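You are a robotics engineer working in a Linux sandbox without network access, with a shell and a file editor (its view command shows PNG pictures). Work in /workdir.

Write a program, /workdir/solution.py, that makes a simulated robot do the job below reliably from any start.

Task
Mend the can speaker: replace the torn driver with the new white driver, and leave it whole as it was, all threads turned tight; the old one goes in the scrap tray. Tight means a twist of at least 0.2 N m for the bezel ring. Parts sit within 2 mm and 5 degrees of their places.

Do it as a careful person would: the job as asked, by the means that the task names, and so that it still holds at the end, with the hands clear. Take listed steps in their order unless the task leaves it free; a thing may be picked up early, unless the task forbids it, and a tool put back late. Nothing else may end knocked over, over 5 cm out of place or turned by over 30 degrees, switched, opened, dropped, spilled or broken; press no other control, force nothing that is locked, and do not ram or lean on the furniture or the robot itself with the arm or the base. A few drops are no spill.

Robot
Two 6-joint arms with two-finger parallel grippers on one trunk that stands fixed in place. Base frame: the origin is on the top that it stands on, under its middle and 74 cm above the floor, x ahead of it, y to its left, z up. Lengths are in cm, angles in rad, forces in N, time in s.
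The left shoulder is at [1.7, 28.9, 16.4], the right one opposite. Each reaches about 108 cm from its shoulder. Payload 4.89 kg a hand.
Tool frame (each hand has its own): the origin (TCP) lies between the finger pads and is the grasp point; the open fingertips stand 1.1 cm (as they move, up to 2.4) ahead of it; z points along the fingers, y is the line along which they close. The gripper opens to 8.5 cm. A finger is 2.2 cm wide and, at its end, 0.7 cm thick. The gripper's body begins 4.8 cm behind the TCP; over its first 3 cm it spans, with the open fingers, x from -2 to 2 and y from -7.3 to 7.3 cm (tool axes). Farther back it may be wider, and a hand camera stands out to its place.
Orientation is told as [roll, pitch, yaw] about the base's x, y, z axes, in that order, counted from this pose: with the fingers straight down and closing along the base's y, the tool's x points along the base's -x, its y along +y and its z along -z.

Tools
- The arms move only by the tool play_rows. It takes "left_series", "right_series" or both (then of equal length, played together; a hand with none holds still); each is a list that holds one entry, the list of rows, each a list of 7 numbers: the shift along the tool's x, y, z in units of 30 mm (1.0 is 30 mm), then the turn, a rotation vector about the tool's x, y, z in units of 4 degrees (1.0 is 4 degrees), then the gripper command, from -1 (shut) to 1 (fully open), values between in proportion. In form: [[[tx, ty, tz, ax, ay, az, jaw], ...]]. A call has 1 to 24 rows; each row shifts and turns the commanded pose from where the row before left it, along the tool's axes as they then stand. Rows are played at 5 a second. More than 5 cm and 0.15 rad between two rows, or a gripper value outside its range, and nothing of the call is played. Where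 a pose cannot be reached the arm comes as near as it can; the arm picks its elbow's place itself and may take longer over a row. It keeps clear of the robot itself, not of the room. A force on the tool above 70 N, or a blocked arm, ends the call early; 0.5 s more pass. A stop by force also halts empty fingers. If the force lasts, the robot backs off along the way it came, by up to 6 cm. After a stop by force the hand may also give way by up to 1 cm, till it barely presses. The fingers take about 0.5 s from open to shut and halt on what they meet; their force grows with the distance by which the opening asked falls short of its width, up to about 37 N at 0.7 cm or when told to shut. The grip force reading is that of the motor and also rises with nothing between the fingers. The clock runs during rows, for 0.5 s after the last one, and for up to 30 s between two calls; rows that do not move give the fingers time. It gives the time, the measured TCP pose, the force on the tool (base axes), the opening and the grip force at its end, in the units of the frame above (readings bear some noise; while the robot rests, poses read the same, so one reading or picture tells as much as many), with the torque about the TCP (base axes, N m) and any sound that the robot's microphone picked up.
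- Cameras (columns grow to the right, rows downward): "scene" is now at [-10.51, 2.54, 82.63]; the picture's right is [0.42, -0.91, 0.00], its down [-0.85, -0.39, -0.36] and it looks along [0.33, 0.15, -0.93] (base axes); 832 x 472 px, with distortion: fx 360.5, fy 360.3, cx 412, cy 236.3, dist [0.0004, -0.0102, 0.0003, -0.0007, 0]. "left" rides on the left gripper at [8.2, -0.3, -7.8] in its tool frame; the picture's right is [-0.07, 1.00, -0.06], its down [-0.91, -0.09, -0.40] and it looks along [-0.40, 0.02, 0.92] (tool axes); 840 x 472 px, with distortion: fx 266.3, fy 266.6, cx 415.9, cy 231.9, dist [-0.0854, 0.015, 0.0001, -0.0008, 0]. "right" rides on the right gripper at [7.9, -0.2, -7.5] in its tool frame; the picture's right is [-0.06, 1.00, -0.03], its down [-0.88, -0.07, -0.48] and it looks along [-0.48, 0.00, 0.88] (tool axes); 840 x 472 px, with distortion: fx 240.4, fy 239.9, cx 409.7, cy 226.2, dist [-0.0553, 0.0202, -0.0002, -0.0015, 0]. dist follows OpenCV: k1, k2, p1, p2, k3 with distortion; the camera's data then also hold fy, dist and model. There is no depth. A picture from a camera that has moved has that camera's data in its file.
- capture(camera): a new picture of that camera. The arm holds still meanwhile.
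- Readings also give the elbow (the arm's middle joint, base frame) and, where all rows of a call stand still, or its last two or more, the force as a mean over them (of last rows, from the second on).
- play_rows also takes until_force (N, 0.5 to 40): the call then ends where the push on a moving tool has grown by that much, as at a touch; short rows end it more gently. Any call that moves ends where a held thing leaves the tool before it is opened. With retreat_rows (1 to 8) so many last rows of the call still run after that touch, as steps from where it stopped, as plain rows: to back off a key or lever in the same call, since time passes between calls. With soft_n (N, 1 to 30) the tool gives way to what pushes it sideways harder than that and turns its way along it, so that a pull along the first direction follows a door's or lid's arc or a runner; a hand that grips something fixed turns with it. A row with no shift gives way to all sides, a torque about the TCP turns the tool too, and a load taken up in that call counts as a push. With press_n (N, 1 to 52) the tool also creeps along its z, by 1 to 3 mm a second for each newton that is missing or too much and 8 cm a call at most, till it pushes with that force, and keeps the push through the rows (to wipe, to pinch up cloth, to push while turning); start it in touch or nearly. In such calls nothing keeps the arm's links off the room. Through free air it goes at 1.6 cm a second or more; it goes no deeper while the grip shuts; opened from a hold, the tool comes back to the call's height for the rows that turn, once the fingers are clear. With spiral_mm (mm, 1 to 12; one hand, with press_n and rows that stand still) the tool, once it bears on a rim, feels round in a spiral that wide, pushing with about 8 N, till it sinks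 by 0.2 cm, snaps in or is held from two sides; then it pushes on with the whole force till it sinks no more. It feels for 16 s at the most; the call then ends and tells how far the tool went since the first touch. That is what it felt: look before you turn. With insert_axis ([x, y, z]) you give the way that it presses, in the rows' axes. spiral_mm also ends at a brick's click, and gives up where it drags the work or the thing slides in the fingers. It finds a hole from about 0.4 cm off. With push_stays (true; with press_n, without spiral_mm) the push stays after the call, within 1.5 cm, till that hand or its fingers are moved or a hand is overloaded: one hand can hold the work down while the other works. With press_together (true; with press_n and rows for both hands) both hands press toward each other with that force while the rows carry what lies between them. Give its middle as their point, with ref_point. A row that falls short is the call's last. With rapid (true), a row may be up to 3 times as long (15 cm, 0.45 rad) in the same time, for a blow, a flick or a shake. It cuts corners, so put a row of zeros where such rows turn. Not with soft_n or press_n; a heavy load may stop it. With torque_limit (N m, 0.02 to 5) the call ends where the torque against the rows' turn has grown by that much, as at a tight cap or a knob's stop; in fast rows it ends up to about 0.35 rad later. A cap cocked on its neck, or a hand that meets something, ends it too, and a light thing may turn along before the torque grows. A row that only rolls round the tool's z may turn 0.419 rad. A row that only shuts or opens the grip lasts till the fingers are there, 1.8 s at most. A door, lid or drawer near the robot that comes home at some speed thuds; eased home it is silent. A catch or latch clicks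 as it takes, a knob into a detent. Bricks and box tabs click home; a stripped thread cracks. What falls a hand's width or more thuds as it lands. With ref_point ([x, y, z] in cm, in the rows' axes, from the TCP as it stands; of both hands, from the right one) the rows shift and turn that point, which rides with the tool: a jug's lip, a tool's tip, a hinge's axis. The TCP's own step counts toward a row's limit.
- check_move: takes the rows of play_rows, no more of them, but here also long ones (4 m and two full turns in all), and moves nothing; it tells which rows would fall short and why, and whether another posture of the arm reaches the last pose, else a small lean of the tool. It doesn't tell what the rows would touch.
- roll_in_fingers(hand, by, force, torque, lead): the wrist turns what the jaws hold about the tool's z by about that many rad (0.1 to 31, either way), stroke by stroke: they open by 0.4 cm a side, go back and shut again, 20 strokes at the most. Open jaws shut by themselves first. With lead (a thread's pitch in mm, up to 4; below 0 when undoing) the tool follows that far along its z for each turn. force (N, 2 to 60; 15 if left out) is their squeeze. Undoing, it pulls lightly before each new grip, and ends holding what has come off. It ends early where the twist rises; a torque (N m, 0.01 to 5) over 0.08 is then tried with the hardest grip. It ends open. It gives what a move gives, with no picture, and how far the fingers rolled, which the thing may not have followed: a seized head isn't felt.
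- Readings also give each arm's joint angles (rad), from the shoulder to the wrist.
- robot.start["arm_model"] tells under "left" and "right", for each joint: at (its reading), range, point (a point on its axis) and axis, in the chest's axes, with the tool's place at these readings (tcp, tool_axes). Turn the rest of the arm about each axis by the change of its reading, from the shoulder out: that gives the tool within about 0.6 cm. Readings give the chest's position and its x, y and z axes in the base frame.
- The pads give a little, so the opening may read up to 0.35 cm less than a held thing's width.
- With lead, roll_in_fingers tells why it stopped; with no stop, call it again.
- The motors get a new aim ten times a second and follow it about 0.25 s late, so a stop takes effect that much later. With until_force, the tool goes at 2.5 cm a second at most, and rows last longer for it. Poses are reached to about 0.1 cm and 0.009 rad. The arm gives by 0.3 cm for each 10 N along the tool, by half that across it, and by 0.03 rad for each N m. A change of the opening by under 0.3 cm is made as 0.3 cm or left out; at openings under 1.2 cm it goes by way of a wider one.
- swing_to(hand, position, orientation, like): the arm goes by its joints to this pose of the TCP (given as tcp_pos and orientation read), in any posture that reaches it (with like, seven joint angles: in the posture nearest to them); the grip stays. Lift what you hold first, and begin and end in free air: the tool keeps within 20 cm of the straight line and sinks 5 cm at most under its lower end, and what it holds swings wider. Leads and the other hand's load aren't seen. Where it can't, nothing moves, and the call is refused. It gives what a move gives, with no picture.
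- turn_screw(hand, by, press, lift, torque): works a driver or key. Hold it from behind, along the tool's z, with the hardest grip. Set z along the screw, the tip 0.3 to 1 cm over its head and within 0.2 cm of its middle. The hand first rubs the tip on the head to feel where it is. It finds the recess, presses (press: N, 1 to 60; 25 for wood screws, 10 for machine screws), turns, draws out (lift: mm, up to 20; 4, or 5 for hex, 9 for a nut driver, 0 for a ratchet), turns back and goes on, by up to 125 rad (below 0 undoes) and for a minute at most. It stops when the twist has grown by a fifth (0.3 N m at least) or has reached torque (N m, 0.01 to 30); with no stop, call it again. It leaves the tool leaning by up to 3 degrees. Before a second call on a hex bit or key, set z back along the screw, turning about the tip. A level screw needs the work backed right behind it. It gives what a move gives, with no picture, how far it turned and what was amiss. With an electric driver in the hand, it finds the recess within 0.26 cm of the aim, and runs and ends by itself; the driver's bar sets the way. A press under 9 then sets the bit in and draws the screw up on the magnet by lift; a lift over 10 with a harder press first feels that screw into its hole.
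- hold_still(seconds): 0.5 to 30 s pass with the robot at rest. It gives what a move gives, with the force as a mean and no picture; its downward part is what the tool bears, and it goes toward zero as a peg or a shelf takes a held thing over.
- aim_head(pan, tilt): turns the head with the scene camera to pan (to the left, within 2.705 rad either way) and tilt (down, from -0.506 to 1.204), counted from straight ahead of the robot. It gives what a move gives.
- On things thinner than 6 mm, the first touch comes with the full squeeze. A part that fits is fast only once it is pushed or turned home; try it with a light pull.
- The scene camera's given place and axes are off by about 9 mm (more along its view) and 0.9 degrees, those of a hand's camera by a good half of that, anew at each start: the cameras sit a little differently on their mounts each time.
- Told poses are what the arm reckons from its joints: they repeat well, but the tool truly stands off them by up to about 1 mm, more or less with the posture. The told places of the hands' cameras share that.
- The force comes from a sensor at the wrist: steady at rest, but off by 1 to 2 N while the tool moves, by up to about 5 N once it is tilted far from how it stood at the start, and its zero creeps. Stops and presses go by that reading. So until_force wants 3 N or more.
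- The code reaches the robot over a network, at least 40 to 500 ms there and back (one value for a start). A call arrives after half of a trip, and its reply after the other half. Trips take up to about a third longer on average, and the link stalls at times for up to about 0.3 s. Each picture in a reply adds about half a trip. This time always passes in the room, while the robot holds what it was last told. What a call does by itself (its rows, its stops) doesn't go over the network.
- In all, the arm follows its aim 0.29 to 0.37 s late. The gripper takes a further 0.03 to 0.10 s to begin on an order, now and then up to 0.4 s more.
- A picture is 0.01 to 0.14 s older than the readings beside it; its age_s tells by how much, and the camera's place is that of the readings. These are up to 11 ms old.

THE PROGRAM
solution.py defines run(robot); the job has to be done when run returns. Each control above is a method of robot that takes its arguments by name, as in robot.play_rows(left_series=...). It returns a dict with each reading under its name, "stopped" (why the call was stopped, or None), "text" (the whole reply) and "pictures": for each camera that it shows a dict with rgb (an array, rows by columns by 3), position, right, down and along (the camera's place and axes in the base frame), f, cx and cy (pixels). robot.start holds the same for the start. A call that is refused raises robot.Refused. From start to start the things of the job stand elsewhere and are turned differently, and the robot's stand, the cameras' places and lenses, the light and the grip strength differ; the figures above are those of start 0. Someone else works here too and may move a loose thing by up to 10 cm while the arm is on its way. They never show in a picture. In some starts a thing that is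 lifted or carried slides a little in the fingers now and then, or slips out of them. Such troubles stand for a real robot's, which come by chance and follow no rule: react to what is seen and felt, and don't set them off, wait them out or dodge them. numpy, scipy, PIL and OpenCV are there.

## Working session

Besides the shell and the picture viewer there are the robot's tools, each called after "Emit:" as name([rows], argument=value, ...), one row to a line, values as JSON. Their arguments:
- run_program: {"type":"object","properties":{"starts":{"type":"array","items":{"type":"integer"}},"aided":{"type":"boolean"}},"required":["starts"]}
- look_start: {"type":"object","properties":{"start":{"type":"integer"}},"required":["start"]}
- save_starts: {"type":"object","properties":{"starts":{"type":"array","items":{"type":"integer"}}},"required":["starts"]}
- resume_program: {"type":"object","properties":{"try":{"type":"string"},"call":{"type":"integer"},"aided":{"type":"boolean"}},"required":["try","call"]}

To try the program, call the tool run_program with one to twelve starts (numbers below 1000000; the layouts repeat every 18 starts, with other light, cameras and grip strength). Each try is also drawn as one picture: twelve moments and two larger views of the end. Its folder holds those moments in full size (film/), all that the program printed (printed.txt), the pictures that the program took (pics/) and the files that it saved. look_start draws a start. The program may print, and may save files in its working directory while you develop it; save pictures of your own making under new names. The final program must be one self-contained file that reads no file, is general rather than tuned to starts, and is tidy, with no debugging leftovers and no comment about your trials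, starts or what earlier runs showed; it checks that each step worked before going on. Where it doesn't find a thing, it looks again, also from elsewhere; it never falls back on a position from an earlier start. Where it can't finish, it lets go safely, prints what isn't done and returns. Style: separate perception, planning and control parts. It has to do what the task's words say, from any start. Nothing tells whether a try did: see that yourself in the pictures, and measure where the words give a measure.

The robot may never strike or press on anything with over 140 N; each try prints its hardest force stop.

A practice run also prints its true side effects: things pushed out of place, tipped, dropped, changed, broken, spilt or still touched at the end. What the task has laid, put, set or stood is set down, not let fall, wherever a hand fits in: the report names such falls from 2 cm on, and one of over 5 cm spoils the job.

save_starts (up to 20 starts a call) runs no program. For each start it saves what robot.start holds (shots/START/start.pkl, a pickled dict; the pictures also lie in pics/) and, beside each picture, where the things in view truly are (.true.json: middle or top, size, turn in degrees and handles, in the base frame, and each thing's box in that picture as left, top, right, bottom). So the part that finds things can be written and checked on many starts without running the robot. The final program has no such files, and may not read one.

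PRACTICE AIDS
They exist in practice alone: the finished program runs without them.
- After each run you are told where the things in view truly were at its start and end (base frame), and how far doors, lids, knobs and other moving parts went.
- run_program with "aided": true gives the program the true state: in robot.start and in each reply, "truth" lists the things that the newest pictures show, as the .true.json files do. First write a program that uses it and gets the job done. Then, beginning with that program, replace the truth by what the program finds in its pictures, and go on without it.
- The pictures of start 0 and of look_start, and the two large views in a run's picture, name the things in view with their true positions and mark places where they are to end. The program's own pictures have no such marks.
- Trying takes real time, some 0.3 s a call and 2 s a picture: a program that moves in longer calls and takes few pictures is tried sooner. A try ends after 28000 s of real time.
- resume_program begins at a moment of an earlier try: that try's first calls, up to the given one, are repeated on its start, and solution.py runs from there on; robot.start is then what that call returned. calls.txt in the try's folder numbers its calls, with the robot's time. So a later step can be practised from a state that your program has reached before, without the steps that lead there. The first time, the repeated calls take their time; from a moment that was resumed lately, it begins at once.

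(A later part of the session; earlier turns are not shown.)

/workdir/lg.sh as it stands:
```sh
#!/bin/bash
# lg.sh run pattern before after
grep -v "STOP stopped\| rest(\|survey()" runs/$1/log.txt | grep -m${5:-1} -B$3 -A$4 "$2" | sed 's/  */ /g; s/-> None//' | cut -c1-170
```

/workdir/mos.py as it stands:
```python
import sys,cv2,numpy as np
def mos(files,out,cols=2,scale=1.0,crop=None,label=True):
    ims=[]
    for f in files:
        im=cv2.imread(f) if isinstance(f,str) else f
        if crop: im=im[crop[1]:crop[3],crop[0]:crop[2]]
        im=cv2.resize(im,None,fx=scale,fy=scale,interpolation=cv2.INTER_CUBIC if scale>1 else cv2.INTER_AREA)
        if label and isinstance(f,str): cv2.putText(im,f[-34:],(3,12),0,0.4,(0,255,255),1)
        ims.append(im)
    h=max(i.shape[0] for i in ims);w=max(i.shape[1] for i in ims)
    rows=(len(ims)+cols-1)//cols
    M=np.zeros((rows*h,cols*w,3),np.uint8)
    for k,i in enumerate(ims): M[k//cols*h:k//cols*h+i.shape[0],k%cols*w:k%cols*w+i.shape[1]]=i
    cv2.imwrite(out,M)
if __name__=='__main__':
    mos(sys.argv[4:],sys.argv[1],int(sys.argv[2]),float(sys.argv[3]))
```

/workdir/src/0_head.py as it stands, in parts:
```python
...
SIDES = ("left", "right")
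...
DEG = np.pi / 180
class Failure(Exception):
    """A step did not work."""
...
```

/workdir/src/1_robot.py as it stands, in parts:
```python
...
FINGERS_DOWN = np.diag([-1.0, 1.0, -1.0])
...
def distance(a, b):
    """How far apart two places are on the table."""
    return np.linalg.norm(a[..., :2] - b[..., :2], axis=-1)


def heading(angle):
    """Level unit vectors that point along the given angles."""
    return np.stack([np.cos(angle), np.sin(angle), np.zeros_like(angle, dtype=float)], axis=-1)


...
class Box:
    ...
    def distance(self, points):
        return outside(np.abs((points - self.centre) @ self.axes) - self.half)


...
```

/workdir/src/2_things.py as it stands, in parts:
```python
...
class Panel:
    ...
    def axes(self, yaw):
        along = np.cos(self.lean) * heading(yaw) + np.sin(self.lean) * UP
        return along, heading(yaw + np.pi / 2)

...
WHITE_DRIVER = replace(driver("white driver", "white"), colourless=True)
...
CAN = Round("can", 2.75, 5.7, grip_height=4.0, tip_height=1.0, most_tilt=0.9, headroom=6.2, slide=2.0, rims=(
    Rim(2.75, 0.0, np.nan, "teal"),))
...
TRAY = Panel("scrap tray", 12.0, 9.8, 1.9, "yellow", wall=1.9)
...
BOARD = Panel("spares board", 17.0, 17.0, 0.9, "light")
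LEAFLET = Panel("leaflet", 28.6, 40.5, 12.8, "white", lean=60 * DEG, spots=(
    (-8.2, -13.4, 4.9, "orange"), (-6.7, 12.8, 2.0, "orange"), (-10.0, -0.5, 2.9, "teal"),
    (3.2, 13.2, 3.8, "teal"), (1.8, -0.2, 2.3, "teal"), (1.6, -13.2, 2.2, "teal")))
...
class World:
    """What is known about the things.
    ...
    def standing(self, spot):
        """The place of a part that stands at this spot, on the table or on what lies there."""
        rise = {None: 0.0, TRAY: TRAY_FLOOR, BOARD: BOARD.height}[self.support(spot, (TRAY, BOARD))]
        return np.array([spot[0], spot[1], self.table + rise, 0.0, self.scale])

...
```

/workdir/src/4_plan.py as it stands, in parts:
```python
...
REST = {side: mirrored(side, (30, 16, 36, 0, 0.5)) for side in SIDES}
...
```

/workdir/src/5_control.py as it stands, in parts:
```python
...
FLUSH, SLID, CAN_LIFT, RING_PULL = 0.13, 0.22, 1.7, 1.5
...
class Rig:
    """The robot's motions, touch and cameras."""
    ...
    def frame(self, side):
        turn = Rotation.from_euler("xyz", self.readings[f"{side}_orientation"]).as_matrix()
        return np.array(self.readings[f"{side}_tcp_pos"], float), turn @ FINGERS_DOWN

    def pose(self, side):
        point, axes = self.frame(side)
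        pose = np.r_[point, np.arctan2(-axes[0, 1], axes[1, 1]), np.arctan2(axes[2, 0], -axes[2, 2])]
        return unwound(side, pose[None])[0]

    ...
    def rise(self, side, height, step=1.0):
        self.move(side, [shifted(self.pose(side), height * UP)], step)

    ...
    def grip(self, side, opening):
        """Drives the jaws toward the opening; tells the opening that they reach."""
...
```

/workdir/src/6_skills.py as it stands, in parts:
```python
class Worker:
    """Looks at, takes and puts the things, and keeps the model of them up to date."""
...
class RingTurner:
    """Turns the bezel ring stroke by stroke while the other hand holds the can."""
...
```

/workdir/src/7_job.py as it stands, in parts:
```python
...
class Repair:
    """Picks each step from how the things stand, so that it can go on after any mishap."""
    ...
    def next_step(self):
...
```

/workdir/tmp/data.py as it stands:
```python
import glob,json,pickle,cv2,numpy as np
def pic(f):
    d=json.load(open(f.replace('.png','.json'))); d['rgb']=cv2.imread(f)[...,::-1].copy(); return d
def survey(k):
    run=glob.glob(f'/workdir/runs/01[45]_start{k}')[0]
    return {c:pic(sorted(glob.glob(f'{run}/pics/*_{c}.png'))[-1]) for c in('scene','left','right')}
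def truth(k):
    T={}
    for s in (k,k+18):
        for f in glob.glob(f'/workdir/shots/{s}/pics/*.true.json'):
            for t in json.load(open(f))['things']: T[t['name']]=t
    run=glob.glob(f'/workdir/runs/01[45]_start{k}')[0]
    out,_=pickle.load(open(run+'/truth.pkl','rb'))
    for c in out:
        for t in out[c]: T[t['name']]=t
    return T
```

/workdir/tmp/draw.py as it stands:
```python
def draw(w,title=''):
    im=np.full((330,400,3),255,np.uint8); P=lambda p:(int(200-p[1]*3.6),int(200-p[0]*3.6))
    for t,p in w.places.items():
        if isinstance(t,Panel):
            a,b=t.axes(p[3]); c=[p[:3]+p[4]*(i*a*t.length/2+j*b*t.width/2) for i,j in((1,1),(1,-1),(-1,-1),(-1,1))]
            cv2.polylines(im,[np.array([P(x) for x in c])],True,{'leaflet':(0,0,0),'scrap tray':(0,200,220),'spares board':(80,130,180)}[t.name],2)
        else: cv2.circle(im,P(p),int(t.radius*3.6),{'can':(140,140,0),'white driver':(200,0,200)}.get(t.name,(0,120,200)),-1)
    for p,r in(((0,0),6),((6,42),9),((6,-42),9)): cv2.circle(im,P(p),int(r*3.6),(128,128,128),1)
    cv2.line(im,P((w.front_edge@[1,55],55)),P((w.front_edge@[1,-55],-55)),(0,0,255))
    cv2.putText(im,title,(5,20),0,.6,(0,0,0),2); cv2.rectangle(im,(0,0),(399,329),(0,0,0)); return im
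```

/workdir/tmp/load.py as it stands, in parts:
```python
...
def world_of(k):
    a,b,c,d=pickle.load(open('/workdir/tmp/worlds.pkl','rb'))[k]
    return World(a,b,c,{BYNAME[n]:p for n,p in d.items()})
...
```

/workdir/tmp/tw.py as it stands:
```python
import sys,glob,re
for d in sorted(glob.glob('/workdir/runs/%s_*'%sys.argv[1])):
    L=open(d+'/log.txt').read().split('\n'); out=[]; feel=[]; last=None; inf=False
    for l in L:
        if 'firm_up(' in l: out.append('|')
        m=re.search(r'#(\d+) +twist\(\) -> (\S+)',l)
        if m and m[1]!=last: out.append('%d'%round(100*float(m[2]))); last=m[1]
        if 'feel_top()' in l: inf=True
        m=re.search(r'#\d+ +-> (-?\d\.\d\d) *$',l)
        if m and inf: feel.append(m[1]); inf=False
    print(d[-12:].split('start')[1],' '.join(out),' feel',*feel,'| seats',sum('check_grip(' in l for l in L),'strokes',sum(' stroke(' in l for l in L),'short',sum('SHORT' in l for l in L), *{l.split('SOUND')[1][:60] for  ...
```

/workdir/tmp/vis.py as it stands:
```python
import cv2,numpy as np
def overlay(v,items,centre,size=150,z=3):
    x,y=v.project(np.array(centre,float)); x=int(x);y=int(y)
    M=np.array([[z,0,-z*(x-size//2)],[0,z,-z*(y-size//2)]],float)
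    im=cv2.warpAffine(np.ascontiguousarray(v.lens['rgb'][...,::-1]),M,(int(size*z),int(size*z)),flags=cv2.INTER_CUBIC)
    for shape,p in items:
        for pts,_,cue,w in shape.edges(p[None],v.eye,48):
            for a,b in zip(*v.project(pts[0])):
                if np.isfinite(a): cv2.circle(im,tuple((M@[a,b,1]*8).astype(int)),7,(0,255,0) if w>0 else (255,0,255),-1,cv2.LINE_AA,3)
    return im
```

View /workdir/tmp/lay.png

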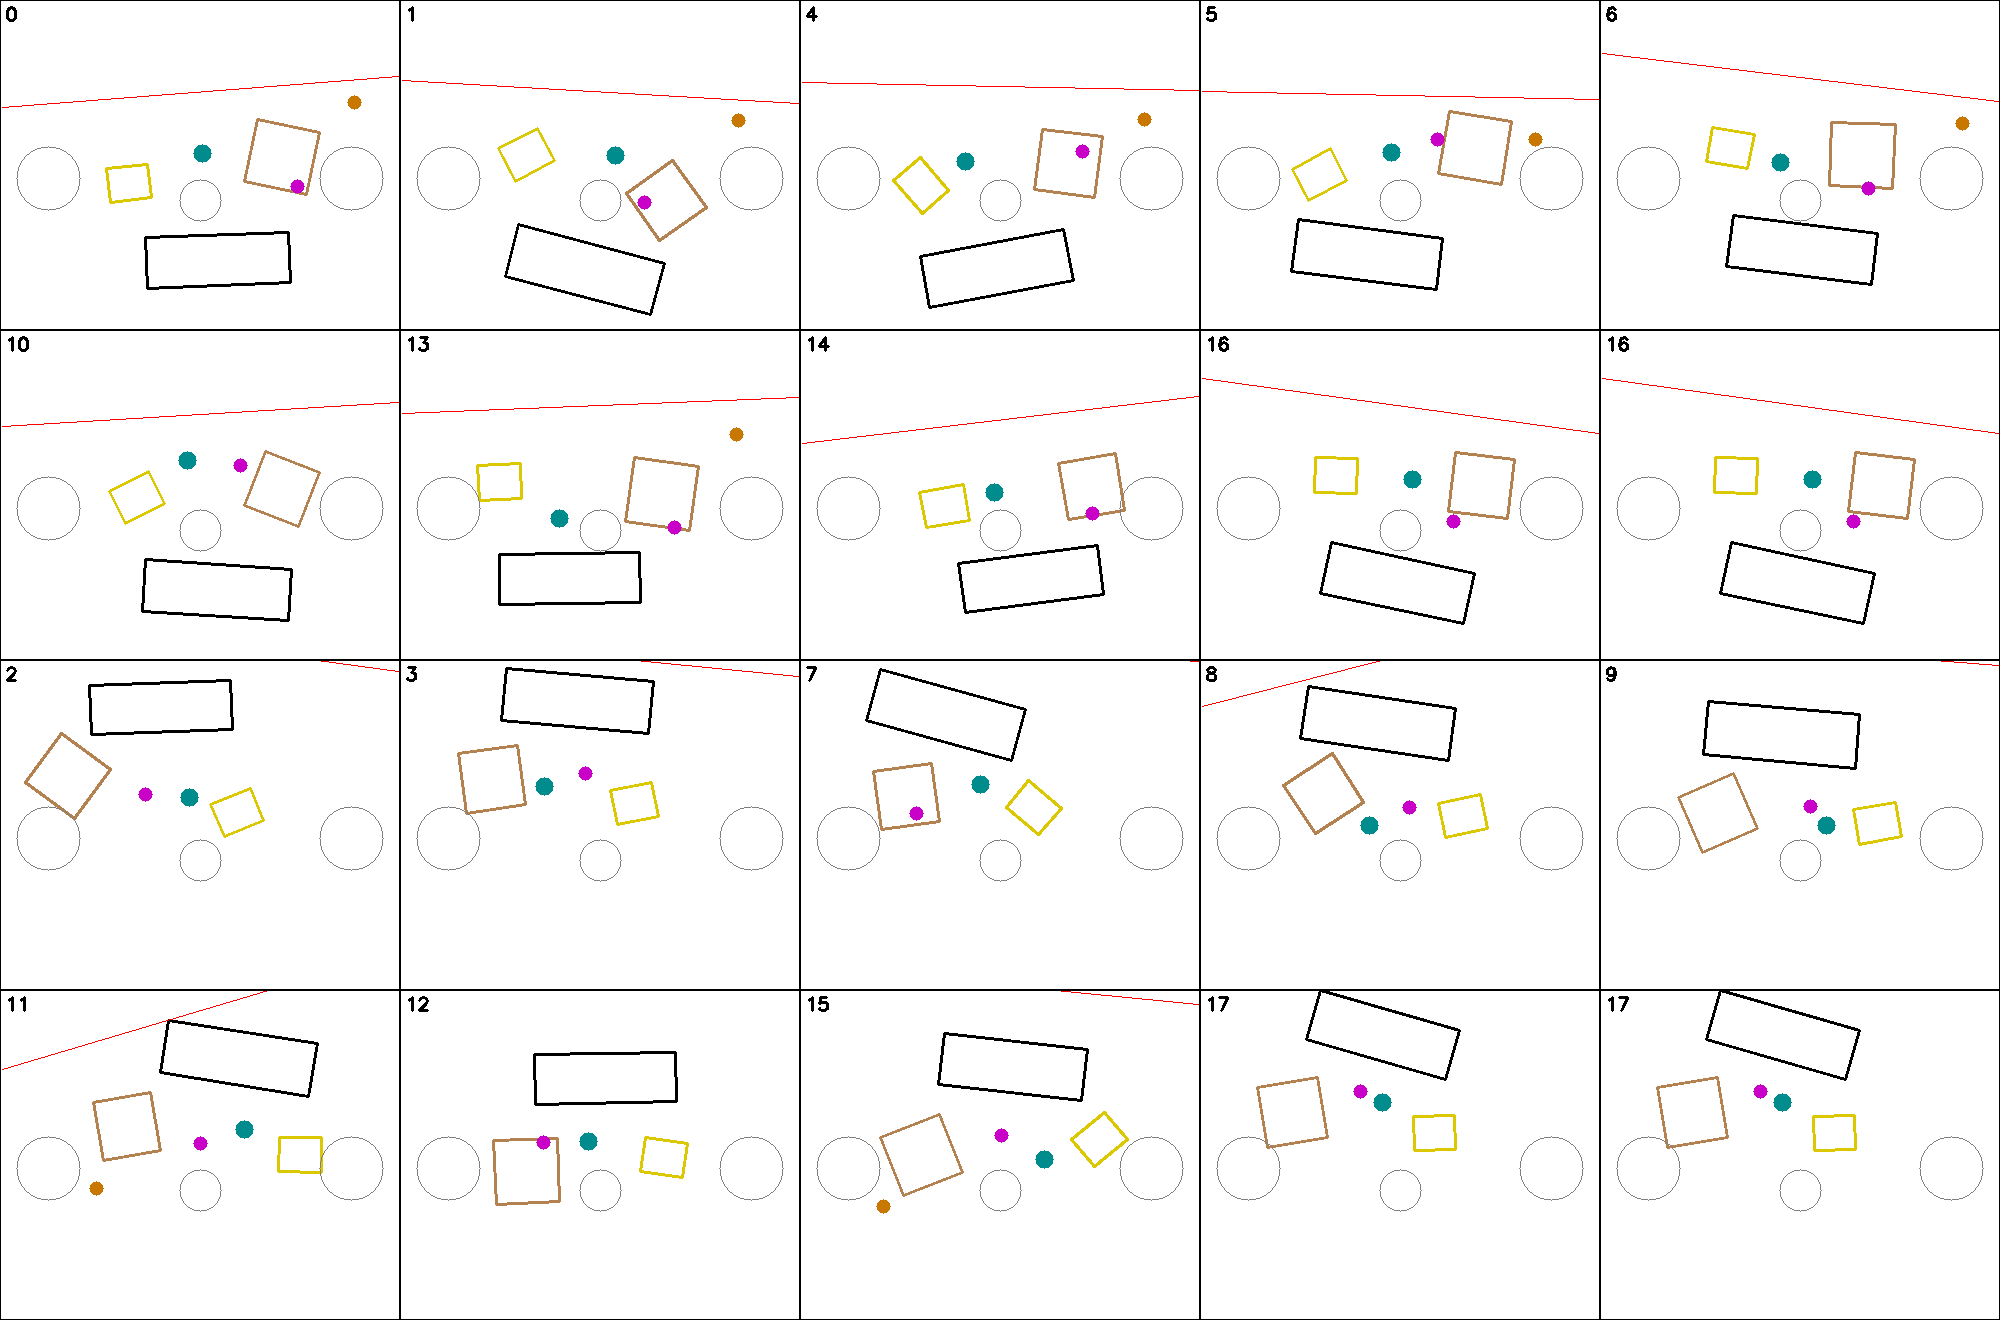

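```bash
cd /workdir && cat > tmp/dry.py <<'EOF'
import os; os.environ['OMP_NUM_THREADS']=os.environ['OPENBLAS_NUM_THREADS']='1'
exec(open('/workdir/tmp/load.py').read()); exec(open('/workdir/tmp/draw.py').read())
import io,contextlib,traceback
FAM=((0,1,4,5,6,10,13,14,16),(2,3,7,8,9,11,12,15,17))
def outline(t,p):
    if isinstance(t,Panel):
        a,b=t.axes(p[3]); a=a*[1,1,0]
        return np.array([p[:3]+p[4]*(i*a*t.length/2+j*b*t.width/2) for i in np.linspace(-1,1,7) for j in np.linspace(-1,1,15)])
    return p[:3]+t.radius*p[4]*heading(np.arange(12)*np.pi/6)
def layout(seed):
    if seed<1000: return world_of(seed)
    R=np.random.default_rng(seed); F=[world_of(k) for k in FAM[seed%2]]; base=F[R.integers(9)]
    w=World(0.0,R.uniform(.96,1.14),base.front_edge)
    fixed=[np.r_[c,0]+r*heading(np.arange(24)*np.pi/12) for c,r in(((0,0),6),((6,42),7),((6,-42),7),((0,0),3))]
    for t in (LEAFLET,TRAY,BOARD,CAN,WHITE_DRIVER):
        while True:
            src=base if t is LEAFLET else F[R.integers(9)]
            p=src.places[t]+R.normal(0,1,5)*[1.5,1.5,0,.08,0]; p[2]=0
            if isinstance(t,Round): p[3:]=0,w.scale
            o=outline(t,p); others=fixed+[outline(a,b) for a,b in w.places.items() if not(t is WHITE_DRIVER and a is BOARD)]
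            if min(distance(o[:,None],x[None]).min() for x in others)>(0.3 if t is LEAFLET else 1.5): break
        w.places[t]=w.standing(p) if t is WHITE_DRIVER else p
    return w
class FakeRobot:
    Refused=KeyError
    start={f'{s}_{k}':v for s in SIDES for k,v in dict(tcp_pos=REST[s][:3],orientation=[0,.5,0],gripper_width=8.5,force=[0,0,0],moment=[0,0,0]).items()}
def play(s,side,rows,**k):
    p,A=s.frame(side)
    for r in rows: p=p+A@np.array(r[:3])*3; A=A@Rotation.from_rotvec(np.array(r[3:6])*4*DEG).as_matrix()
    s.readings[side+'_tcp_pos']=p; s.readings[side+'_orientation']=Rotation.from_matrix(A@FINGERS_DOWN).as_euler('xyz')
    if s.asked_opening[side]>0: s.readings[side+'_gripper_width']=s.asked_opening[side]
Rig.play=play; Rig.aim_head=lambda *a:None; Rig.picture=lambda *a:None
def touch(s,side,depth): s.rise(side,-2.5 if depth==3.2 else 1.4-depth); return s.pose(side)[2]
Rig.touch=touch
def shut_on(s,side,part): s.rig.grip(side,0); s.rig.readings[side+'_gripper_width']=2*part.radius*s.world.scale
Worker.shut_on=shut_on
for n in 'view survey glance sight check_grip'.split(): setattr(Worker,n,lambda *a:None)
RingTurner.comes_off=lambda s:(s.rig.rise(s.side,RING_PULL),True)[1]
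RingTurner.tighten=lambda s:True
View=lambda p:None; sighting=lambda *a:1
def solve_mounts(S,top,scale):
    print('views',*map(len,S.values()),end=' ')
    if min(map(len,S.values()))<4: raise Failure('views')
    return {},top,scale
def sc(c): return 'None' if c is None else '%s%s%d'%(c.side[0],'*' if c.idle[2]>50 else '',round(c.tilt/DEG))
_take=Worker.take
def take(s,c,p): print(p.name[0].upper()+sc(c),end=' '); _take(s,c,p)
Worker.take=take
def dry(seed):
    L=layout(seed); job=Repair(FakeRobot()); w=job.world
    def room(s): w.table,w.scale,w.front_edge,w.places=L.table,L.scale,L.front_edge,{a:b.copy() for a,b in L.places.items()}
    Worker.survey_room=room; t=time.time(); print(seed,end=' ')
    try:
        for i in range(20):
            st=job.next_step()
            if st is None: print('OK',end=' '); break
            st()
        else: print('FAIL loop',end=' ')
    except Failure as e: print('FAIL',e,[f.name for f in traceback.extract_tb(e.__traceback__)][1:5],end=' ')
    print('%.0fs'%(time.time()-t),flush=True); return job
if __name__=='__main__':
    for a in sys.argv[1:]:
        for k in (range(*map(int,a.split(':'))) if ':' in a else [int(a)]): dry(k)
EOF
python3 tmp/dry.py 0 3; (nohup python3 tmp/dry.py 1000:1040 > tmp/dry1.txt 2>&1 &) ; (nohup python3 tmp/dry.py 1040:1080 > tmp/dry2.txt 2>&1 &)
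```

```text
0 views 6 6 Cl0 Gl0 Tr*0 Wl*-24 Gl0 Bl0 Cl0 OK 23s
3 views 6 6 Gr*0 Tr0 Wr0 Gr*0 Br0 OK 16s
```

Emit:
run_program(starts=[124,125,126,127,128,129,132,134,135,138,139,140], aided=true)

```text
start 124: the program ran to its end; ended at 854 s after 391 calls; force stops 0; side effects: none; picture: runs/036_start124/film.png
truly, at the start (base frame, cm): can speaker middle [13.9, -3.5, 2.9], turned 48.0 degrees; white driver middle [2.3, -15.1, 1.1], turned 127.0 degrees; domed grille middle [13.9, -3.5, 7.3], turned 48.0 degrees; bezel ring middle [13.9, -3.5, 6.6], turned 48.0 degrees; scrap top [15.3, 17.8, 0.1], turned 90.0 degrees
truly, at the end (base frame, cm): can speaker middle [13.9, -3.6, 2.9], turned 46.0 degrees; domed grille middle [14.0, -3.6, 7.3], turned 43.0 degrees; bezel ring middle [13.9, -3.6, 6.6], turned 155.0 degrees; torn driver middle [15.4, 17.5, 1.5], turned 47.0 degrees; scrap top [15.3, 17.8, 0.1], turned 90.0 degrees; scrap tray middle [15.3, 17.8, 0.7], turned 90.0 degrees; spares board middle [12.4, -22.6, 0.2], turned 83.0 degrees
The speaker is mended.

start 125: the program ran to its end; ended at 655 s after 351 calls; force stops 0; side effects: none; picture: runs/036_start125/film.png
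truly, at the start (base frame, cm): can speaker middle [24.0, 5.0, 2.3], turned -117.0 degrees; white driver middle [27.3, 11.0, 0.7], turned 72.0 degrees; domed grille middle [24.0, 5.0, 6.6], turned -117.0 degrees; bezel ring middle [24.0, 5.0, 6.0], turned -44.0 degrees; scrap top [15.8, -9.4, -0.3], turned -89.0 degrees; leaflet middle [44.9, 3.9, 11.9], turned -106.0 degrees
truly, at the end (base frame, cm): can speaker middle [23.9, 4.9, 2.3], turned -115.0 degrees; domed grille middle [23.9, 4.9, 6.6], turned -115.0 degrees; bezel ring middle [23.9, 4.9, 6.0], turned -45.0 degrees; torn driver middle [15.6, -9.6, 1.1], turned -115.0 degrees; scrap top [15.8, -9.5, -0.3], turned -89.0 degrees; leaflet middle [44.9, 3.9, 11.9], turned -106.0 degrees; scrap tray middle [15.8, -9.5, 0.3], turned -89.0 degrees; spares board middle [21.3, 30.0, -0.3], turned -81.0 degrees
The speaker is mended.

start 126: the program ran to its end; ended at 820 s after 426 calls; force stops 0; side effects: none; picture: runs/036_start126/film.png
truly, at the start (base frame, cm): can speaker middle [12.6, -0.5, 2.9], turned 111.0 degrees; white driver middle [3.9, -26.5, 2.2], turned 177.0 degrees; domed grille middle [12.6, -0.5, 6.9], turned 111.0 degrees; bezel ring middle [12.6, -0.5, 6.3], turned 111.0 degrees; scrap top [4.7, 19.8, 0.4], turned 97.0 degrees
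truly, at the end (base frame, cm): can speaker middle [12.6, -0.5, 2.9], turned 105.0 degrees; domed grille middle [12.6, -0.5, 6.9], turned 115.0 degrees; bezel ring middle [12.6, -0.5, 6.3], turned -163.0 degrees; torn driver middle [4.6, 19.7, 1.7], turned 122.0 degrees; scrap top [4.7, 19.8, 0.4], turned 97.0 degrees; spares board middle [11.6, -22.9, 0.4], turned 78.0 degrees; full-range driver middle [27.0, -42.6, 1.3], turned 61.0 degrees; scrap tray middle [4.7, 19.8, 0.9], turned 97.0 degrees
Trouble: the left hand did not get hold of the white driver
The speaker is mended.

start 127: the program ran to its end; ended at 731 s after 383 calls; force stops 0; side effects: none; picture: runs/036_start127/film.png
truly, at the start (base frame, cm): can speaker middle [12.3, -4.3, 2.4], turned 67.0 degrees; white driver middle [-0.3, -12.3, 1.7], turned -153.0 degrees; domed grille middle [12.3, -4.3, 6.3], turned 67.0 degrees; bezel ring middle [12.3, -4.3, 5.7], turned 67.0 degrees; scrap top [12.4, 20.3, 0.0], turned 118.0 degrees
truly, at the end (base frame, cm): can speaker middle [12.2, -4.3, 2.4], turned 67.0 degrees; domed grille middle [12.3, -4.3, 6.3], turned 67.0 degrees; bezel ring middle [12.2, -4.3, 5.7], turned 131.0 degrees; torn driver middle [11.7, 25.1, 1.6], turned 86.0 degrees; scrap top [12.3, 20.5, 0.0], turned 119.0 degrees; scrap tray middle [12.3, 20.5, 0.5], turned 119.0 degrees; full-range driver middle [22.0, -38.9, 0.8], turned 95.0 degrees
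Trouble: the right hand was held up (stopped in row 16 (right hand): the held thing left the tool; the commanded pose is now the measured one)
The speaker is mended.

start 128: the program ran to its end; ended at 700 s after 387 calls; force stops 0; side effects: none; picture: runs/036_start128/film.png
truly, at the start (base frame, cm): can speaker middle [17.2, 3.0, 2.4], turned -117.0 degrees; white driver middle [18.1, 15.2, 0.9], turned -115.0 degrees; domed grille middle [17.2, 3.0, 6.3], turned -117.0 degrees; bezel ring middle [17.2, 3.0, 5.7], turned -117.0 degrees; scrap top [12.9, -10.4, 0.0], turned -67.0 degrees; leaflet middle [44.2, 11.0, 11.9], turned -88.0 degrees
truly, at the end (base frame, cm): can speaker middle [17.2, 3.3, 2.4], turned -119.0 degrees; domed grille middle [17.2, 3.3, 6.3], turned -123.0 degrees; bezel ring middle [17.2, 3.3, 5.8], turned -77.0 degrees; torn driver middle [12.9, -10.5, 1.3], turned -117.0 degrees; scrap top [12.9, -10.5, 0.0], turned -67.0 degrees; leaflet middle [44.2, 11.0, 11.9], turned -88.0 degrees; scrap tray middle [12.9, -10.5, 0.6], turned -67.0 degrees; spares board middle [23.3, 36.8, 0.1], turned -126.0 degrees
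Trouble: the grille is not where it was
The speaker is mended.

start 129: the program ran to its end; ended at 938 s after 416 calls; force stops 0; side effects: none; picture: runs/036_start129/film.png
truly, at the start (base frame, cm): can speaker middle [20.5, 15.4, 2.9], turned -71.0 degrees; white driver middle [24.1, 4.0, 1.2], turned -98.0 degrees; domed grille middle [20.5, 15.4, 7.1], turned -71.0 degrees; bezel ring middle [20.5, 15.4, 6.5], turned 83.0 degrees; scrap top [15.7, -9.9, 0.2], turned -78.0 degrees; leaflet middle [46.2, 6.1, 12.7], turned -95.0 degrees; scrap tray middle [15.7, -9.9, 0.8], turned -78.0 degrees; spares board middle [22.4, 29.9, 0.4], turned -81.0 degrees
truly, at the end (base frame, cm): can speaker middle [20.3, 15.5, 2.9], turned -74.0 degrees; domed grille middle [20.4, 15.5, 7.1], turned -82.0 degrees; bezel ring middle [20.3, 15.5, 6.5], turned -172.0 degrees; torn driver middle [15.5, -8.7, 1.6], turned -72.0 degrees; scrap top [15.8, -9.9, 0.2], turned -78.0 degrees; leaflet middle [46.2, 6.1, 12.7], turned -95.0 degrees; scrap tray middle [15.8, -9.9, 0.8], turned -78.0 degrees; spares board middle [22.4, 29.9, 0.4], turned -81.0 degrees
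Trouble: the right hand was held up (the bezel ring found no firm stand)
Trouble: the right hand was held up (the bezel ring found no firm stand)
Trouble: the right hand was held up (the bezel ring found no firm stand)
Trouble: the right hand was held up (the bezel ring found no firm stand)
The speaker is mended.

start 132: the program ran to its end; ended at 684 s after 385 calls; force stops 0; side effects: none; picture: runs/036_start132/film.png
truly, at the start (base frame, cm): can speaker middle [10.3, 5.4, 2.3], turned 35.0 degrees; white driver middle [3.5, -18.9, 1.5], turned -48.0 degrees; domed grille middle [10.3, 5.4, 6.3], turned 35.0 degrees; bezel ring middle [10.3, 5.4, 5.7], turned 35.0 degrees; scrap top [14.5, 19.3, -0.2], turned 79.0 degrees
truly, at the end (base frame, cm): can speaker middle [10.3, 5.4, 2.3], turned 35.0 degrees; domed grille middle [10.3, 5.4, 6.3], turned 34.0 degrees; bezel ring middle [10.3, 5.4, 5.7], turned -155.0 degrees; torn driver middle [14.1, 17.1, 1.1], turned 36.0 degrees; scrap top [14.5, 19.3, -0.2], turned 79.0 degrees; scrap tray middle [14.5, 19.3, 0.3], turned 79.0 degrees; spares board middle [12.2, -17.5, -0.2], turned 88.0 degrees
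The speaker is mended.

start 134: the program ran to its end; ended at 762 s after 413 calls; force stops 0; side effects: none; picture: runs/036_start134/film.png
truly, at the start (base frame, cm): can speaker middle [9.5, 8.7, 2.4], turned -100.0 degrees; white driver middle [14.4, -2.5, 0.9], turned 32.0 degrees; domed grille middle [9.5, 8.7, 6.4], turned -100.0 degrees; bezel ring middle [9.5, 8.7, 5.8], turned -34.0 degrees; scrap top [12.2, -17.4, 0.0], turned -78.0 degrees; leaflet middle [40.1, 5.6, 12.5], turned -98.0 degrees
truly, at the end (base frame, cm): can speaker middle [9.5, 8.6, 2.4], turned -105.0 degrees; domed grille middle [9.5, 8.6, 6.4], turned -107.0 degrees; bezel ring middle [9.5, 8.6, 5.8], turned -59.0 degrees; torn driver middle [11.7, -15.2, 1.2], turned -100.0 degrees; scrap top [12.2, -17.4, 0.0], turned -78.0 degrees; leaflet middle [40.1, 5.6, 12.5], turned -98.0 degrees; spares board middle [18.3, 21.3, 0.0], turned -57.0 degrees; scrap tray middle [12.2, -17.4, 0.5], turned -78.0 degrees
The speaker is mended.

start 135: the program ran to its end; ended at 645 s after 305 calls; force stops 0; side effects: none; picture: runs/036_start135/film.png
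truly, at the start (base frame, cm): can speaker middle [9.7, -7.3, 2.1], turned -137.0 degrees; white driver middle [15.0, -2.8, 0.6], turned -172.0 degrees; domed grille middle [9.7, -7.3, 6.0], turned -137.0 degrees; bezel ring middle [9.7, -7.3, 5.4], turned -137.0 degrees; scrap top [10.3, -21.7, -0.3], turned -81.0 degrees; leaflet middle [37.1, 4.8, 12.6], turned -95.0 degrees
truly, at the end (base frame, cm): can speaker middle [18.9, 2.1, 2.1], turned -148.0 degrees; domed grille middle [18.9, 2.0, 6.0], turned -148.0 degrees; bezel ring middle [11.8, 1.4, 0.5], turned -39.0 degrees; torn driver middle [10.3, -21.8, 1.0], turned -147.0 degrees; scrap top [10.3, -21.7, -0.3], turned -81.0 degrees; leaflet middle [37.1, 4.8, 12.6], turned -95.0 degrees; spares board middle [13.2, 23.1, -0.2], turned -66.0 degrees; scrap tray middle [10.3, -21.7, 0.3], turned -81.0 degrees
Trouble: the bezel ring is not where it was
Trouble: there is no room to move the bezel ring
Trouble: there is no room to move the bezel ring
Trouble: there is no room to move the bezel ring
Trouble: there is no room to move the bezel ring
Trouble: there is no room to move the bezel ring
Trouble: there is no room to move the bezel ring
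Trouble: there is no room to move the bezel ring
Not done: the speaker is not closed tight; the speaker is not back at its place

start 138: the program ran to its end; ended at 691 s after 407 calls; force stops 0; side effects: none; picture: runs/036_start138/film.png
truly, at the start (base frame, cm): can speaker middle [13.9, 3.3, 2.1], turned -15.0 degrees; white driver middle [13.9, 15.5, 1.5], turned 144.0 degrees; domed grille middle [13.9, 3.3, 6.1], turned -15.0 degrees; bezel ring middle [13.9, 3.3, 5.5], turned -15.0 degrees; scrap top [9.4, -17.8, -0.3], turned -97.0 degrees; leaflet middle [33.5, -1.3, 11.6], turned -89.0 degrees
truly, at the end (base frame, cm): can speaker middle [13.9, 3.4, 2.1], turned -16.0 degrees; domed grille middle [13.9, 3.3, 6.1], turned -15.0 degrees; bezel ring middle [13.9, 3.4, 5.5], turned 4.0 degrees; torn driver middle [9.7, -19.4, 0.9], turned -13.0 degrees; scrap top [9.4, -17.8, -0.3], turned -97.0 degrees; leaflet middle [33.5, -1.3, 11.6], turned -89.0 degrees; scrap tray middle [9.4, -17.8, 0.2], turned -97.0 degrees; spares board middle [5.7, 20.5, -0.3], turned -87.0 degrees
Trouble: the left hand was held up (stopped in row 17 (left hand): the held thing left the tool; the commanded pose is now the measured one)
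The speaker is mended.

start 139: the program ran to its end; ended at 985 s after 448 calls; force stops 0; side effects: none; picture: runs/036_start139/film.png
truly, at the start (base frame, cm): can speaker middle [2.9, 11.5, 3.0], turned 112.0 degrees; white driver middle [1.3, -20.4, 2.1], turned 155.0 degrees; domed grille middle [2.9, 11.5, 7.4], turned 112.0 degrees; bezel ring middle [2.9, 11.5, 6.8], turned -125.0 degrees
truly, at the end (base frame, cm): can speaker middle [2.9, 11.5, 3.0], turned 108.0 degrees; domed grille middle [2.9, 11.5, 7.4], turned 103.0 degrees; bezel ring middle [2.9, 11.5, 6.8], turned -156.0 degrees; torn driver middle [13.4, 26.9, 1.6], turned 111.0 degrees; scrap top [13.5, 28.1, 0.2], turned 93.0 degrees; full-range driver middle [26.5, -37.8, 1.3], turned 67.0 degrees; spares board middle [10.0, -17.0, 0.3], turned 83.0 degrees; scrap tray middle [13.5, 28.1, 0.8], turned 93.0 degrees
Trouble: the grille has slid in the fingers
Trouble: the grille has slid in the fingers
The speaker is mended.

start 140: the program ran to its end; ended at 1025 s after 447 calls; force stops 0; side effects: none; picture: runs/036_start140/film.png
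truly, at the start (base frame, cm): can speaker middle [10.4, 1.4, 3.0], turned 98.0 degrees; white driver middle [4.7, -25.7, 2.1], turned -9.0 degrees; domed grille middle [10.4, 1.4, 7.4], turned 98.0 degrees; bezel ring middle [10.4, 1.4, 6.8], turned 98.0 degrees; scrap top [6.6, 15.4, 0.2], turned 101.0 degrees
truly, at the end (base frame, cm): can speaker middle [10.4, 1.4, 3.0], turned 97.0 degrees; domed grille middle [10.4, 1.3, 7.4], turned 98.0 degrees; bezel ring middle [10.4, 1.4, 6.8], turned 46.0 degrees; torn driver middle [6.6, 15.3, 1.6], turned 93.0 degrees; scrap top [6.6, 15.4, 0.2], turned 101.0 degrees; spares board middle [12.0, -25.6, 0.3], turned 98.0 degrees; scrap tray middle [6.6, 15.4, 0.8], turned 101.0 degrees
Trouble: the pictures of the speaker do not agree
The speaker is mended.
```

```bash
cd /workdir && python3 tmp/tw.py 036; ./lg.sh 036_start127 FAIL 6 30; echo; ./lg.sh 036_start129 FAIL 12 3;  grep "lower(\|truth" runs/036_start129/log.txt | sed 's/  */ /g' | head -20
```

```text
124 | 22 22 28 28 26 34 33 38 39 45 50 54  feel | seats 3 strokes 15 short 0
125 | 32 22 37 35 52 72  feel | seats 3 strokes 18 short 0
126 | 22 34 36 36 36 0 47 91  feel | seats 3 strokes 20 short 0
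127 | 33 30 33 40 39 53 105  feel | seats 3 strokes 16 short 0
128 | 34 29 32 38 37 29 59  feel | seats 3 strokes 22 short 0
129 | 24 29 32 36 33 0 6 6 31 77  feel | seats 3 strokes 15 short 0
132 | 16 21 17 35 34 36 32 42 83  feel | seats 3 strokes 16 short 0
134 | 29 23 35 29 37 26 41 37 39 47 45  feel | seats 3 strokes 21 short 0
135   feel | seats 2 strokes 12 short 0
138 | 31 2 29 4 2 -2 17 51 70  feel | seats 3 strokes 22 short 0
139 | 20 29 32 0 0 -4 -2 1 4 6 53 69  feel | seats 7 strokes 17 short 0
140 | 14 29 31 23 29 48 101  feel | seats 3 strokes 18 short 0
 353.7 #170 go(right [19.59 -4.09 13.08 0. 0. ])  
 353.7 #171 sight(torn driver)
 353.7 #171 look can pic 36 moved [0. 0.03 0. ] err [-0.01 -0.06 -0.04] score 0.92
 363.1 #177 shut_on(right torn driver)  w 4.20 [17.16 -4.06 7.49 -0. 0. ] [ 0.5 -0.5 0.1]
 364.7 #178 set_down(Carry(right* t0 0>0 [12.15 20.17 -0.04]))
 364.7 #178 go(left [ 7. 5. 60. -1.2 0. ])  
 368.4 #179 FAIL go(right [12.22 20.18 7.48 0. 0. ]) the right hand was held up (stopped in row 16 (right hand): the held thing left the tool; the commanded pose is now t
 368.4 #179 recover()
 368.4 #179 note_loss()
 368.4 #179 -> True 
 368.4 #179 withdraw()
 368.4 #179 back_off(right)
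 372.7 #181 go(right [ 30. -16. 36. -0. 0.5])  
 374.2 #182 back_off(left)
 377.1 #183 go(left [30. 16. 36. 0. 0.5])  
 377.1 #184 truth torn driver [11.7, 25.1, 1.6] yaw 86.0 tilt 63
 377.1 #184 truth scrap tray [12.3, 20.5, 0.5] yaw 119.0 tilt 0
 377.1 #185 found torn driver pic 37 None err 
 377.1 #185 note_places([. .] [scrap tray spares board can]) -> [] 
 377.1 #185 fit(white driver)
 377.1 #185 planned(white driver [[17.09 -4.06 3.37 0.17 0.98]] [[ 11. -10. -0.44 0. 0.98] [11. 2. -0.44 0. 0.98] [ 9. -8. -0.44 0. 0.98]]) -> Carry(left* t24 -25>-25 [17
 377.1 #185 take(Carry(left* t24 -25>-25 [17.09 -4.06 3.37]) white driver)
 382.1 #186 go(right [ 7. -5. 60. 1.2 0. ])  
 382.1 #186 reach_for(left white driver -0.44 0.42)
 386.8 #188 go(left [ 2.25 -13.98 10. -0.44 0.42])  
 386.8 #189 sight(white driver)
 386.8 #189 look white driver pic 39 moved [0.37 0.27 0. ] err [-0.03 -0.03 0.06] score 0.98
 396.0 #195 shut_on(left white driver)  w 4.24 [ 0.38 -12.67 4.38 -0.43 0.42] [-0.1 -0.8 2.2]
 397.6 #196 seat(Carry(left* t24 -25>-25 [17.09 -4.06 3.37]))
 400.7 #197 go(left [20.06 -5.46 12.89 -0.44 0.42])  
 400.7 #198 truth white driver [19.3, -5.2, 10.1] yaw -153.0 tilt 0
 400.7 #198 check_grip()
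 400.7 #198 look white driver pic 40 moved [0.03 0. 0. ] err [0.08 0.06 0.03] score 0.92
 400.7 #198 sight(can)
 400.7 #198 look can pic 40 moved [ 0.06 -0. 0. ] err [ 0.05 -0.06 -0.04] score 0.75
 407.9 #201 touch(left 4.09) -> 7.53 F[-0.7 0.1 7.4] M[ 0.25 -0.09 -0.06]
 407.9 #201 lower([17.84 -4.42 7.29 -0.44 0.42]) -> 0.24 

 322.4 #134 truth domed grille [20.8, 12.1, 7.1] yaw -73.0 tilt 0
 322.4 #134 truth bezel ring [21.0, 12.2, 10.3] yaw 81.0 tilt 1
 322.4 #134 found white driver pic 30 [11. 8.7 -0.03 0. 1.06] err [-13.1 4.7 0.07]
 322.4 #134 note_places([.] [white driver]) -> [] 
 322.4 #134 put_aside(bezel ring)
 322.4 #134 planned(bezel ring [] [[27. 18. -0.03 0. 1.06] [27. 6. -0.03 0. 1.06] [29. 16. -0.03 0. 1.06]]) -> Carry(right t-20 90>115 [27. 6. -0.03]) 
 322.4 #134 move(bezel ring Carry(right t-20 90>115 [27. 6. -0.03]))
 322.4 #134 set_down(Carry(right t-20 90>115 [27. 6. -0.03]))
 322.4 #134 go(left [30. 16. 36. 0. 0.5])  
 326.9 #135 go(right [27.19 5.79 5.9 2.01 -0.34])  
 330.5 #137 touch(right 4.77) -> 5.24 F[0.2 0.2 5. ] M[-0.1 0.19 0.01]
 330.5 #137 lower([27.19 5.79 2.5 2.01 -0.34]) -> 2.74 
 332.0 #138 FAIL set_down(Carry(right t-20 90>115 [27. 6. -0.03])) the right hand was held up (the bezel ring found no firm stand)
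 332.0 #138 recover()
 332.0 #138 note_loss()
 332.0 #138 -> False 
 144.7 #63 lower([21.02 11.98 5.09 -1.31 -0.01]) -> -0.01 
 154.8 #69 truth can speaker [21.0, 12.0, 2.9] yaw -72.0 tilt 0
 154.8 #69 truth domed grille [21.0, 12.0, 7.1] yaw -72.0 tilt 0
 154.8 #69 truth bezel ring [21.0, 12.0, 6.5] yaw 82.0 tilt 0
 322.4 #134 truth domed grille [20.8, 12.1, 7.1] yaw -73.0 tilt 0
 322.4 #134 truth bezel ring [21.0, 12.2, 10.3] yaw 81.0 tilt 1
 330.5 #137 lower([27.19 5.79 2.5 2.01 -0.34]) -> 2.74 
 341.6 #144 lower([27.25 5.87 2.5 2.36 -0.34]) -> 2.73 
 352.2 #150 lower([25.08 3.73 2.5 1.57 -0.34]) -> 2.73 
 364.9 #157 lower([27.28 5.96 2.5 2.71 -0.34]) -> 2.76 
 381.1 #165 lower([31.17 11.78 2.5 1.92 -0.34]) -> 0.04 
 393.9 #172 truth bezel ring [31.0, 12.2, 1.1] yaw 101.0 tilt 0
 433.3 #188 lower([15.02 5.98 2.25 1.13 -0. ]) -> 0.04 
 443.0 #194 truth domed grille [15.0, 6.1, 0.6] yaw -73.0 tilt 0
 482.5 #212 lower([15.47 -8.81 4.64 0.96 0. ]) -> -0.01 
 493.6 #218 truth torn driver [15.5, -8.7, 1.6] yaw -72.0 tilt 0
 519.0 #231 truth white driver [21.8, 9.6, 10.9] yaw -98.0 tilt 0
 528.2 #234 lower([20.92 12.02 8.33 -1.22 -0.01]) -> -0.01 
 544.8 #242 truth white driver [21.0, 12.0, 5.3] yaw -98.0 tilt 0
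 590.2 #264 truth domed grille [22.0, 14.4, 12.7] yaw -80.0 tilt 0
```

```bash
cd /workdir && cat tmp/dry1.txt tmp/dry2.txt | cut -c1-200
```

```text
1000 views 4 6 Cr12 Gr0 Tr0 Wr35 Gr0 Br0 Cr12 OK 12s
1001 views 6 6 Cl0 Gl0 Tl*0 Wl12 Gl0 Bl0 Cl0 OK 22s
1002 views 6 6 Cl0 Gl0 Tr*0 Wl0 Gl0 Bl0 Cl0 OK 36s
1003 views 6 6 Cl0 Gr0 Tl0 Wl0 Gr0 Br0 Cl0 OK 60s
1004 views 6 6 Cl0 Gl0 Tr*0 Wl*12 Gl0 Bl0 Cl0 OK 281s
1005 views 6 6 Cl0 Gr0 Tl0 Wl0 Gr0 Bl0 Cl0 OK 29s
1006 views 6 6 Cl0 Gl0 Tr*0 Wl*0 Gl0 Br0 Cl0 OK 42s
1007 views 6 6 Gl0 Tl0 Wr0 Gl0 Bl0 OK 9s
1008 views 6 6 Cr0 Gr0 Tr*0 Wr35 Gr0 Br0 Cr0 OK 13s
1009 views 6 6 Cl0 Gr0 Tl0 Wr*0 Gr0 Br*0 Cl0 OK 12s
1010 views 6 6 Cr0 Gr0 Tr*0 Wr24 Gr0 Br0 Cr0 OK 11s
1011 views 6 6 Cl*0 Gl0 Tl0 Wr12 Gl0 Br0 Cl*0 OK 34s
1012 views 6 6 Cr0 Gr0 Tr*0 Wl*12 Gr0 Br0 Cr0 OK 38s
1013 views 6 6 Gl0 Tl*0 Wr*0 Gl0 Bl0 OK 7s
1014 views 6 6 Cl0 Gl0 Tr*0 Wl*12 Gl0 Bl0 Cl0 OK 22s
1015 views 6 6 Gl0 Tl*0 Wl0 Gl0 Bl0 OK 9s
1016 views 6 6 Cl0 Gl0 Tr*0 Wl*-24 Gl0 Bl0 Cl0 OK 20s
1017 views 6 6 Cl*0 Gl0 Tl0 Wr*0 Gl0 Bl0 Cl*0 OK 23s
1018 views 6 6 Cl0 Gl0 Tr*0 Wl*12 Gl0 Br0 Cl0 OK 28s
1019 views 6 6 Gl0 Tl0 Wr*0 Gl0 Bl0 OK 9s
1020 views 6 6 Gl0 Tl12 Wl0 Gl0 Bl0 OK 13s
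1021 views 6 6 Cr0 Gl0 Tl*0 Wr0 Gl0 Bl0 Cr0 OK 43s
1022 views 6 0 FAIL views ['get_ready', 'calibrate', 'solve_mounts'] 1s
1023 views 6 6 Gl0 Tl*0 Wl0 Gl0 Bl0 OK 13s
1024 views 6 6 Cl0 Gl0 Tr*0 Wl0 Gl0 Br0 Cl0 OK 20s
1025 views 6 6 Cl0 Gr0 Tl*12 Wr*0 Gr0 Br0 Cl0 OK 91s
1026 views 6 6 Cr12 Gr0 Tr*0 Wl*-24 Gr0 Br0 Cr12 OK 35s
1027 views 6 6 Cr0 Gr0 Tl12 Wr0 Gr0 Br0 Cr0 OK 20s
1028 views 6 6 Gl0 Tr*0 Wl*0 Gl0 Bl0 OK 14s
1029 views 6 6 Cl*12 Gl0 Tl*0 Wl0 Gl0 Bl0 Cl*12 OK 42s
1030 views 6 6 Cr0 Gr0 Tr*0 Wr35 Gr0 Br0 Cr0 OK 35s
1031 views 6 6 Gl0 Tl*0 Wr0 Gl0 Bl0 OK 14s
1032 views 6 6 Cr12 Gl0 Tr0 Wl*0 Gl0 Bl0 Cr12 OK 28s
1033 views 6 6 Cl12 Gl0 Tl*0 Wr0 Gl0 Bl0 Cl12 OK 24s
1034 views 6 6 Cr0 Gl0 Tr0 Wl0 Gl0 Bl0 Cr0 OK 28s
1035 views 6 6 Gl0 Tl0 Wl0 Gl0 Bl0 OK 6s
1036 views 6 6 Cr-12 Gr0 Tr*0 FAIL there is no room to move the white driver ['fit', 'planned'] 56s
1037 views 6 6 Cl0 Gr0 Tl0 Wl0 Gr0 Bl0 Cl0 OK 14s
1038 views 6 6 Cl0 Gl0 Tr*0 Wr12 Gl0 Bl0 Cl0 OK 35s
1039 views 6 6 Cl0 Gl*0 Tl0 Tl*-24 Wl0 Gl*0 Bl0 Cl0 OK 69s
1040 views 6 6 Gl0 Tr0 Wl*12 Gl0 Br0 OK 12s
1041 views 6 6 Cl0 Gl0 Tl0 Wr0 Gl0 Bl0 Cl0 OK 10s
1042 views 6 6 Cl0 Gl0 Tr*0 Wl*0 Gl0 Bl0 Cl0 OK 20s
1043 views 6 6 Cl0 Gl0 Tl0 Wr*0 Gl0 Br*0 Cl0 OK 41s
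1044 views 6 6 Gl0 Tr*0 Wl*12 Gl0 Bl0 OK 98s
1045 views 6 6 Cl0 Gl0 Tl*0 Wr0 Gl0 Bl0 Cl0 OK 154s
1046 views 6 6 Cl0 Gl0 Tr*0 Wl*12 Gl0 Bl0 Cl0 OK 104s
1047 views 6 6 Gl0 Tl*0 Wl0 Gl0 Br0 OK 18s
1048 views 6 6 Cr0 Gr0 Tr0 Tl35 Wr35 FAIL there is no clear way for the right hand ['fit', 'take', 'take', 'reach_for'] 207s
1049 views 6 6 Cl0 Gr0 Tl0 Wl0 Gr0 Bl0 Cl0 OK 20s
1050 views 4 6 Cr12 Gr0 Tr0 Wr0 Gr0 Br0 Cr12 OK 12s
1051 views 6 6 Gl0 Tl0 Wl0 Gl0 Bl0 OK 28s
1052 views 6 6 Cl0 Gl0 Tr*0 Wl0 Gl0 Bl0 Cl0 OK 17s
1053 views 6 6 Cl0 Gl0 Tl*0 Wl12 Gl0 Bl0 Cl0 OK 55s
1054 views 6 6 Cl0 Gl0 Tr*0 Wl*-24 Gl0 Br0 Cl0 OK 28s
1055 views 6 6 Gl0 Tl*0 Wr*0 Gl0 Bl0 OK 13s
1056 views 6 6 Cl0 Gl0 Tr0 Wl*12 Gl0 Bl0 Cl0 OK 37s
1057 views 6 6 Cr0 Gr0 Tl0 Wr*0 Gr0 Bl0 Cr0 OK 20s
1058 views 6 6 Cl0 Gl0 Tr*0 Wl*-24 Gl0 Bl0 Cl0 OK 57s
1059 views 6 6 Gl0 Tl*0 Wl0 Gl0 Bl0 OK 8s
1060 views 5 6 Cr*24 Gl0 Tr0 Wl0 Gl0 Bl0 Cr*24 OK 38s
1061 views 6 6 Gl0 Tl0 Wl0 Gl0 Bl0 OK 8s
1062 views 6 1 FAIL views ['get_ready', 'calibrate', 'solve_mounts'] 1s
1063 views 6 6 Cl0 Gr0 Tl0 Wr0 Gr0 Br*0 Cl0 OK 11s
1064 views 6 6 Cl0 Gl0 Tl0 Tl35 Wl*24 Gl0 Bl0 Cl0 OK 127s
1065 views 6 6 Cl0 Gr0 Tl0 Wr*0 Gr0 Br0 Cl0 OK 23s
1066 views 6 6 Gr0 Tr*0 FAIL there is no room to move the white driver ['fit', 'planned'] 46s
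1067 views 6 6 Gl0 Tl0 Wr0 Gl0 Bl0 OK 10s
1068 views 6 6 Cl0 Gl0 Tr12 Wl*0 Gl0 Bl0 Cl0 OK 34s
1069 views 6 6 Cr0 Gl0 Tl0 Wr0 Gl0 Br0 Cr0 OK 11s
1070 views 6 6 Cl0 Gl0 Tr*0 Wl*12 Gl0 Bl0 Cl0 OK 31s
1071 views 6 6 Gr*0 Tl0 Wr0 Gr*0 Br0 OK 6s
1072 views 6 6 Cl0 Gl0 Tl0 Tl24 Wl*-12 Gl0 Bl0 Cl0 OK 68s
1073 views 6 6 Gr*0 Tl0 Wr0 Gr*0 Br0 OK 9s
1074 views 6 6 Gl0 Tr0 Wl0 Gl0 Bl0 OK 9s
1075 views 6 6 Gl0 Tl*0 Wl0 Gl0 Bl0 OK 7s
1076 views 6 6 Cl12 Gl0 Tr*0 Wl0 Gl0 Bl0 Cl12 OK 36s
1077 views 6 6 FAIL there is no room for both hands at the can ['take_off_ring', 'turner'] 11s
1078 views 6 6 Cr*12 Gl0 Tr0 Wl0 Gl0 Bl0 Cr*12 OK 25s
1079 views 6 6 Cl0 Gr0 Tl0 Wr0 Gr0 Bl0 Cl0 OK 10s
```

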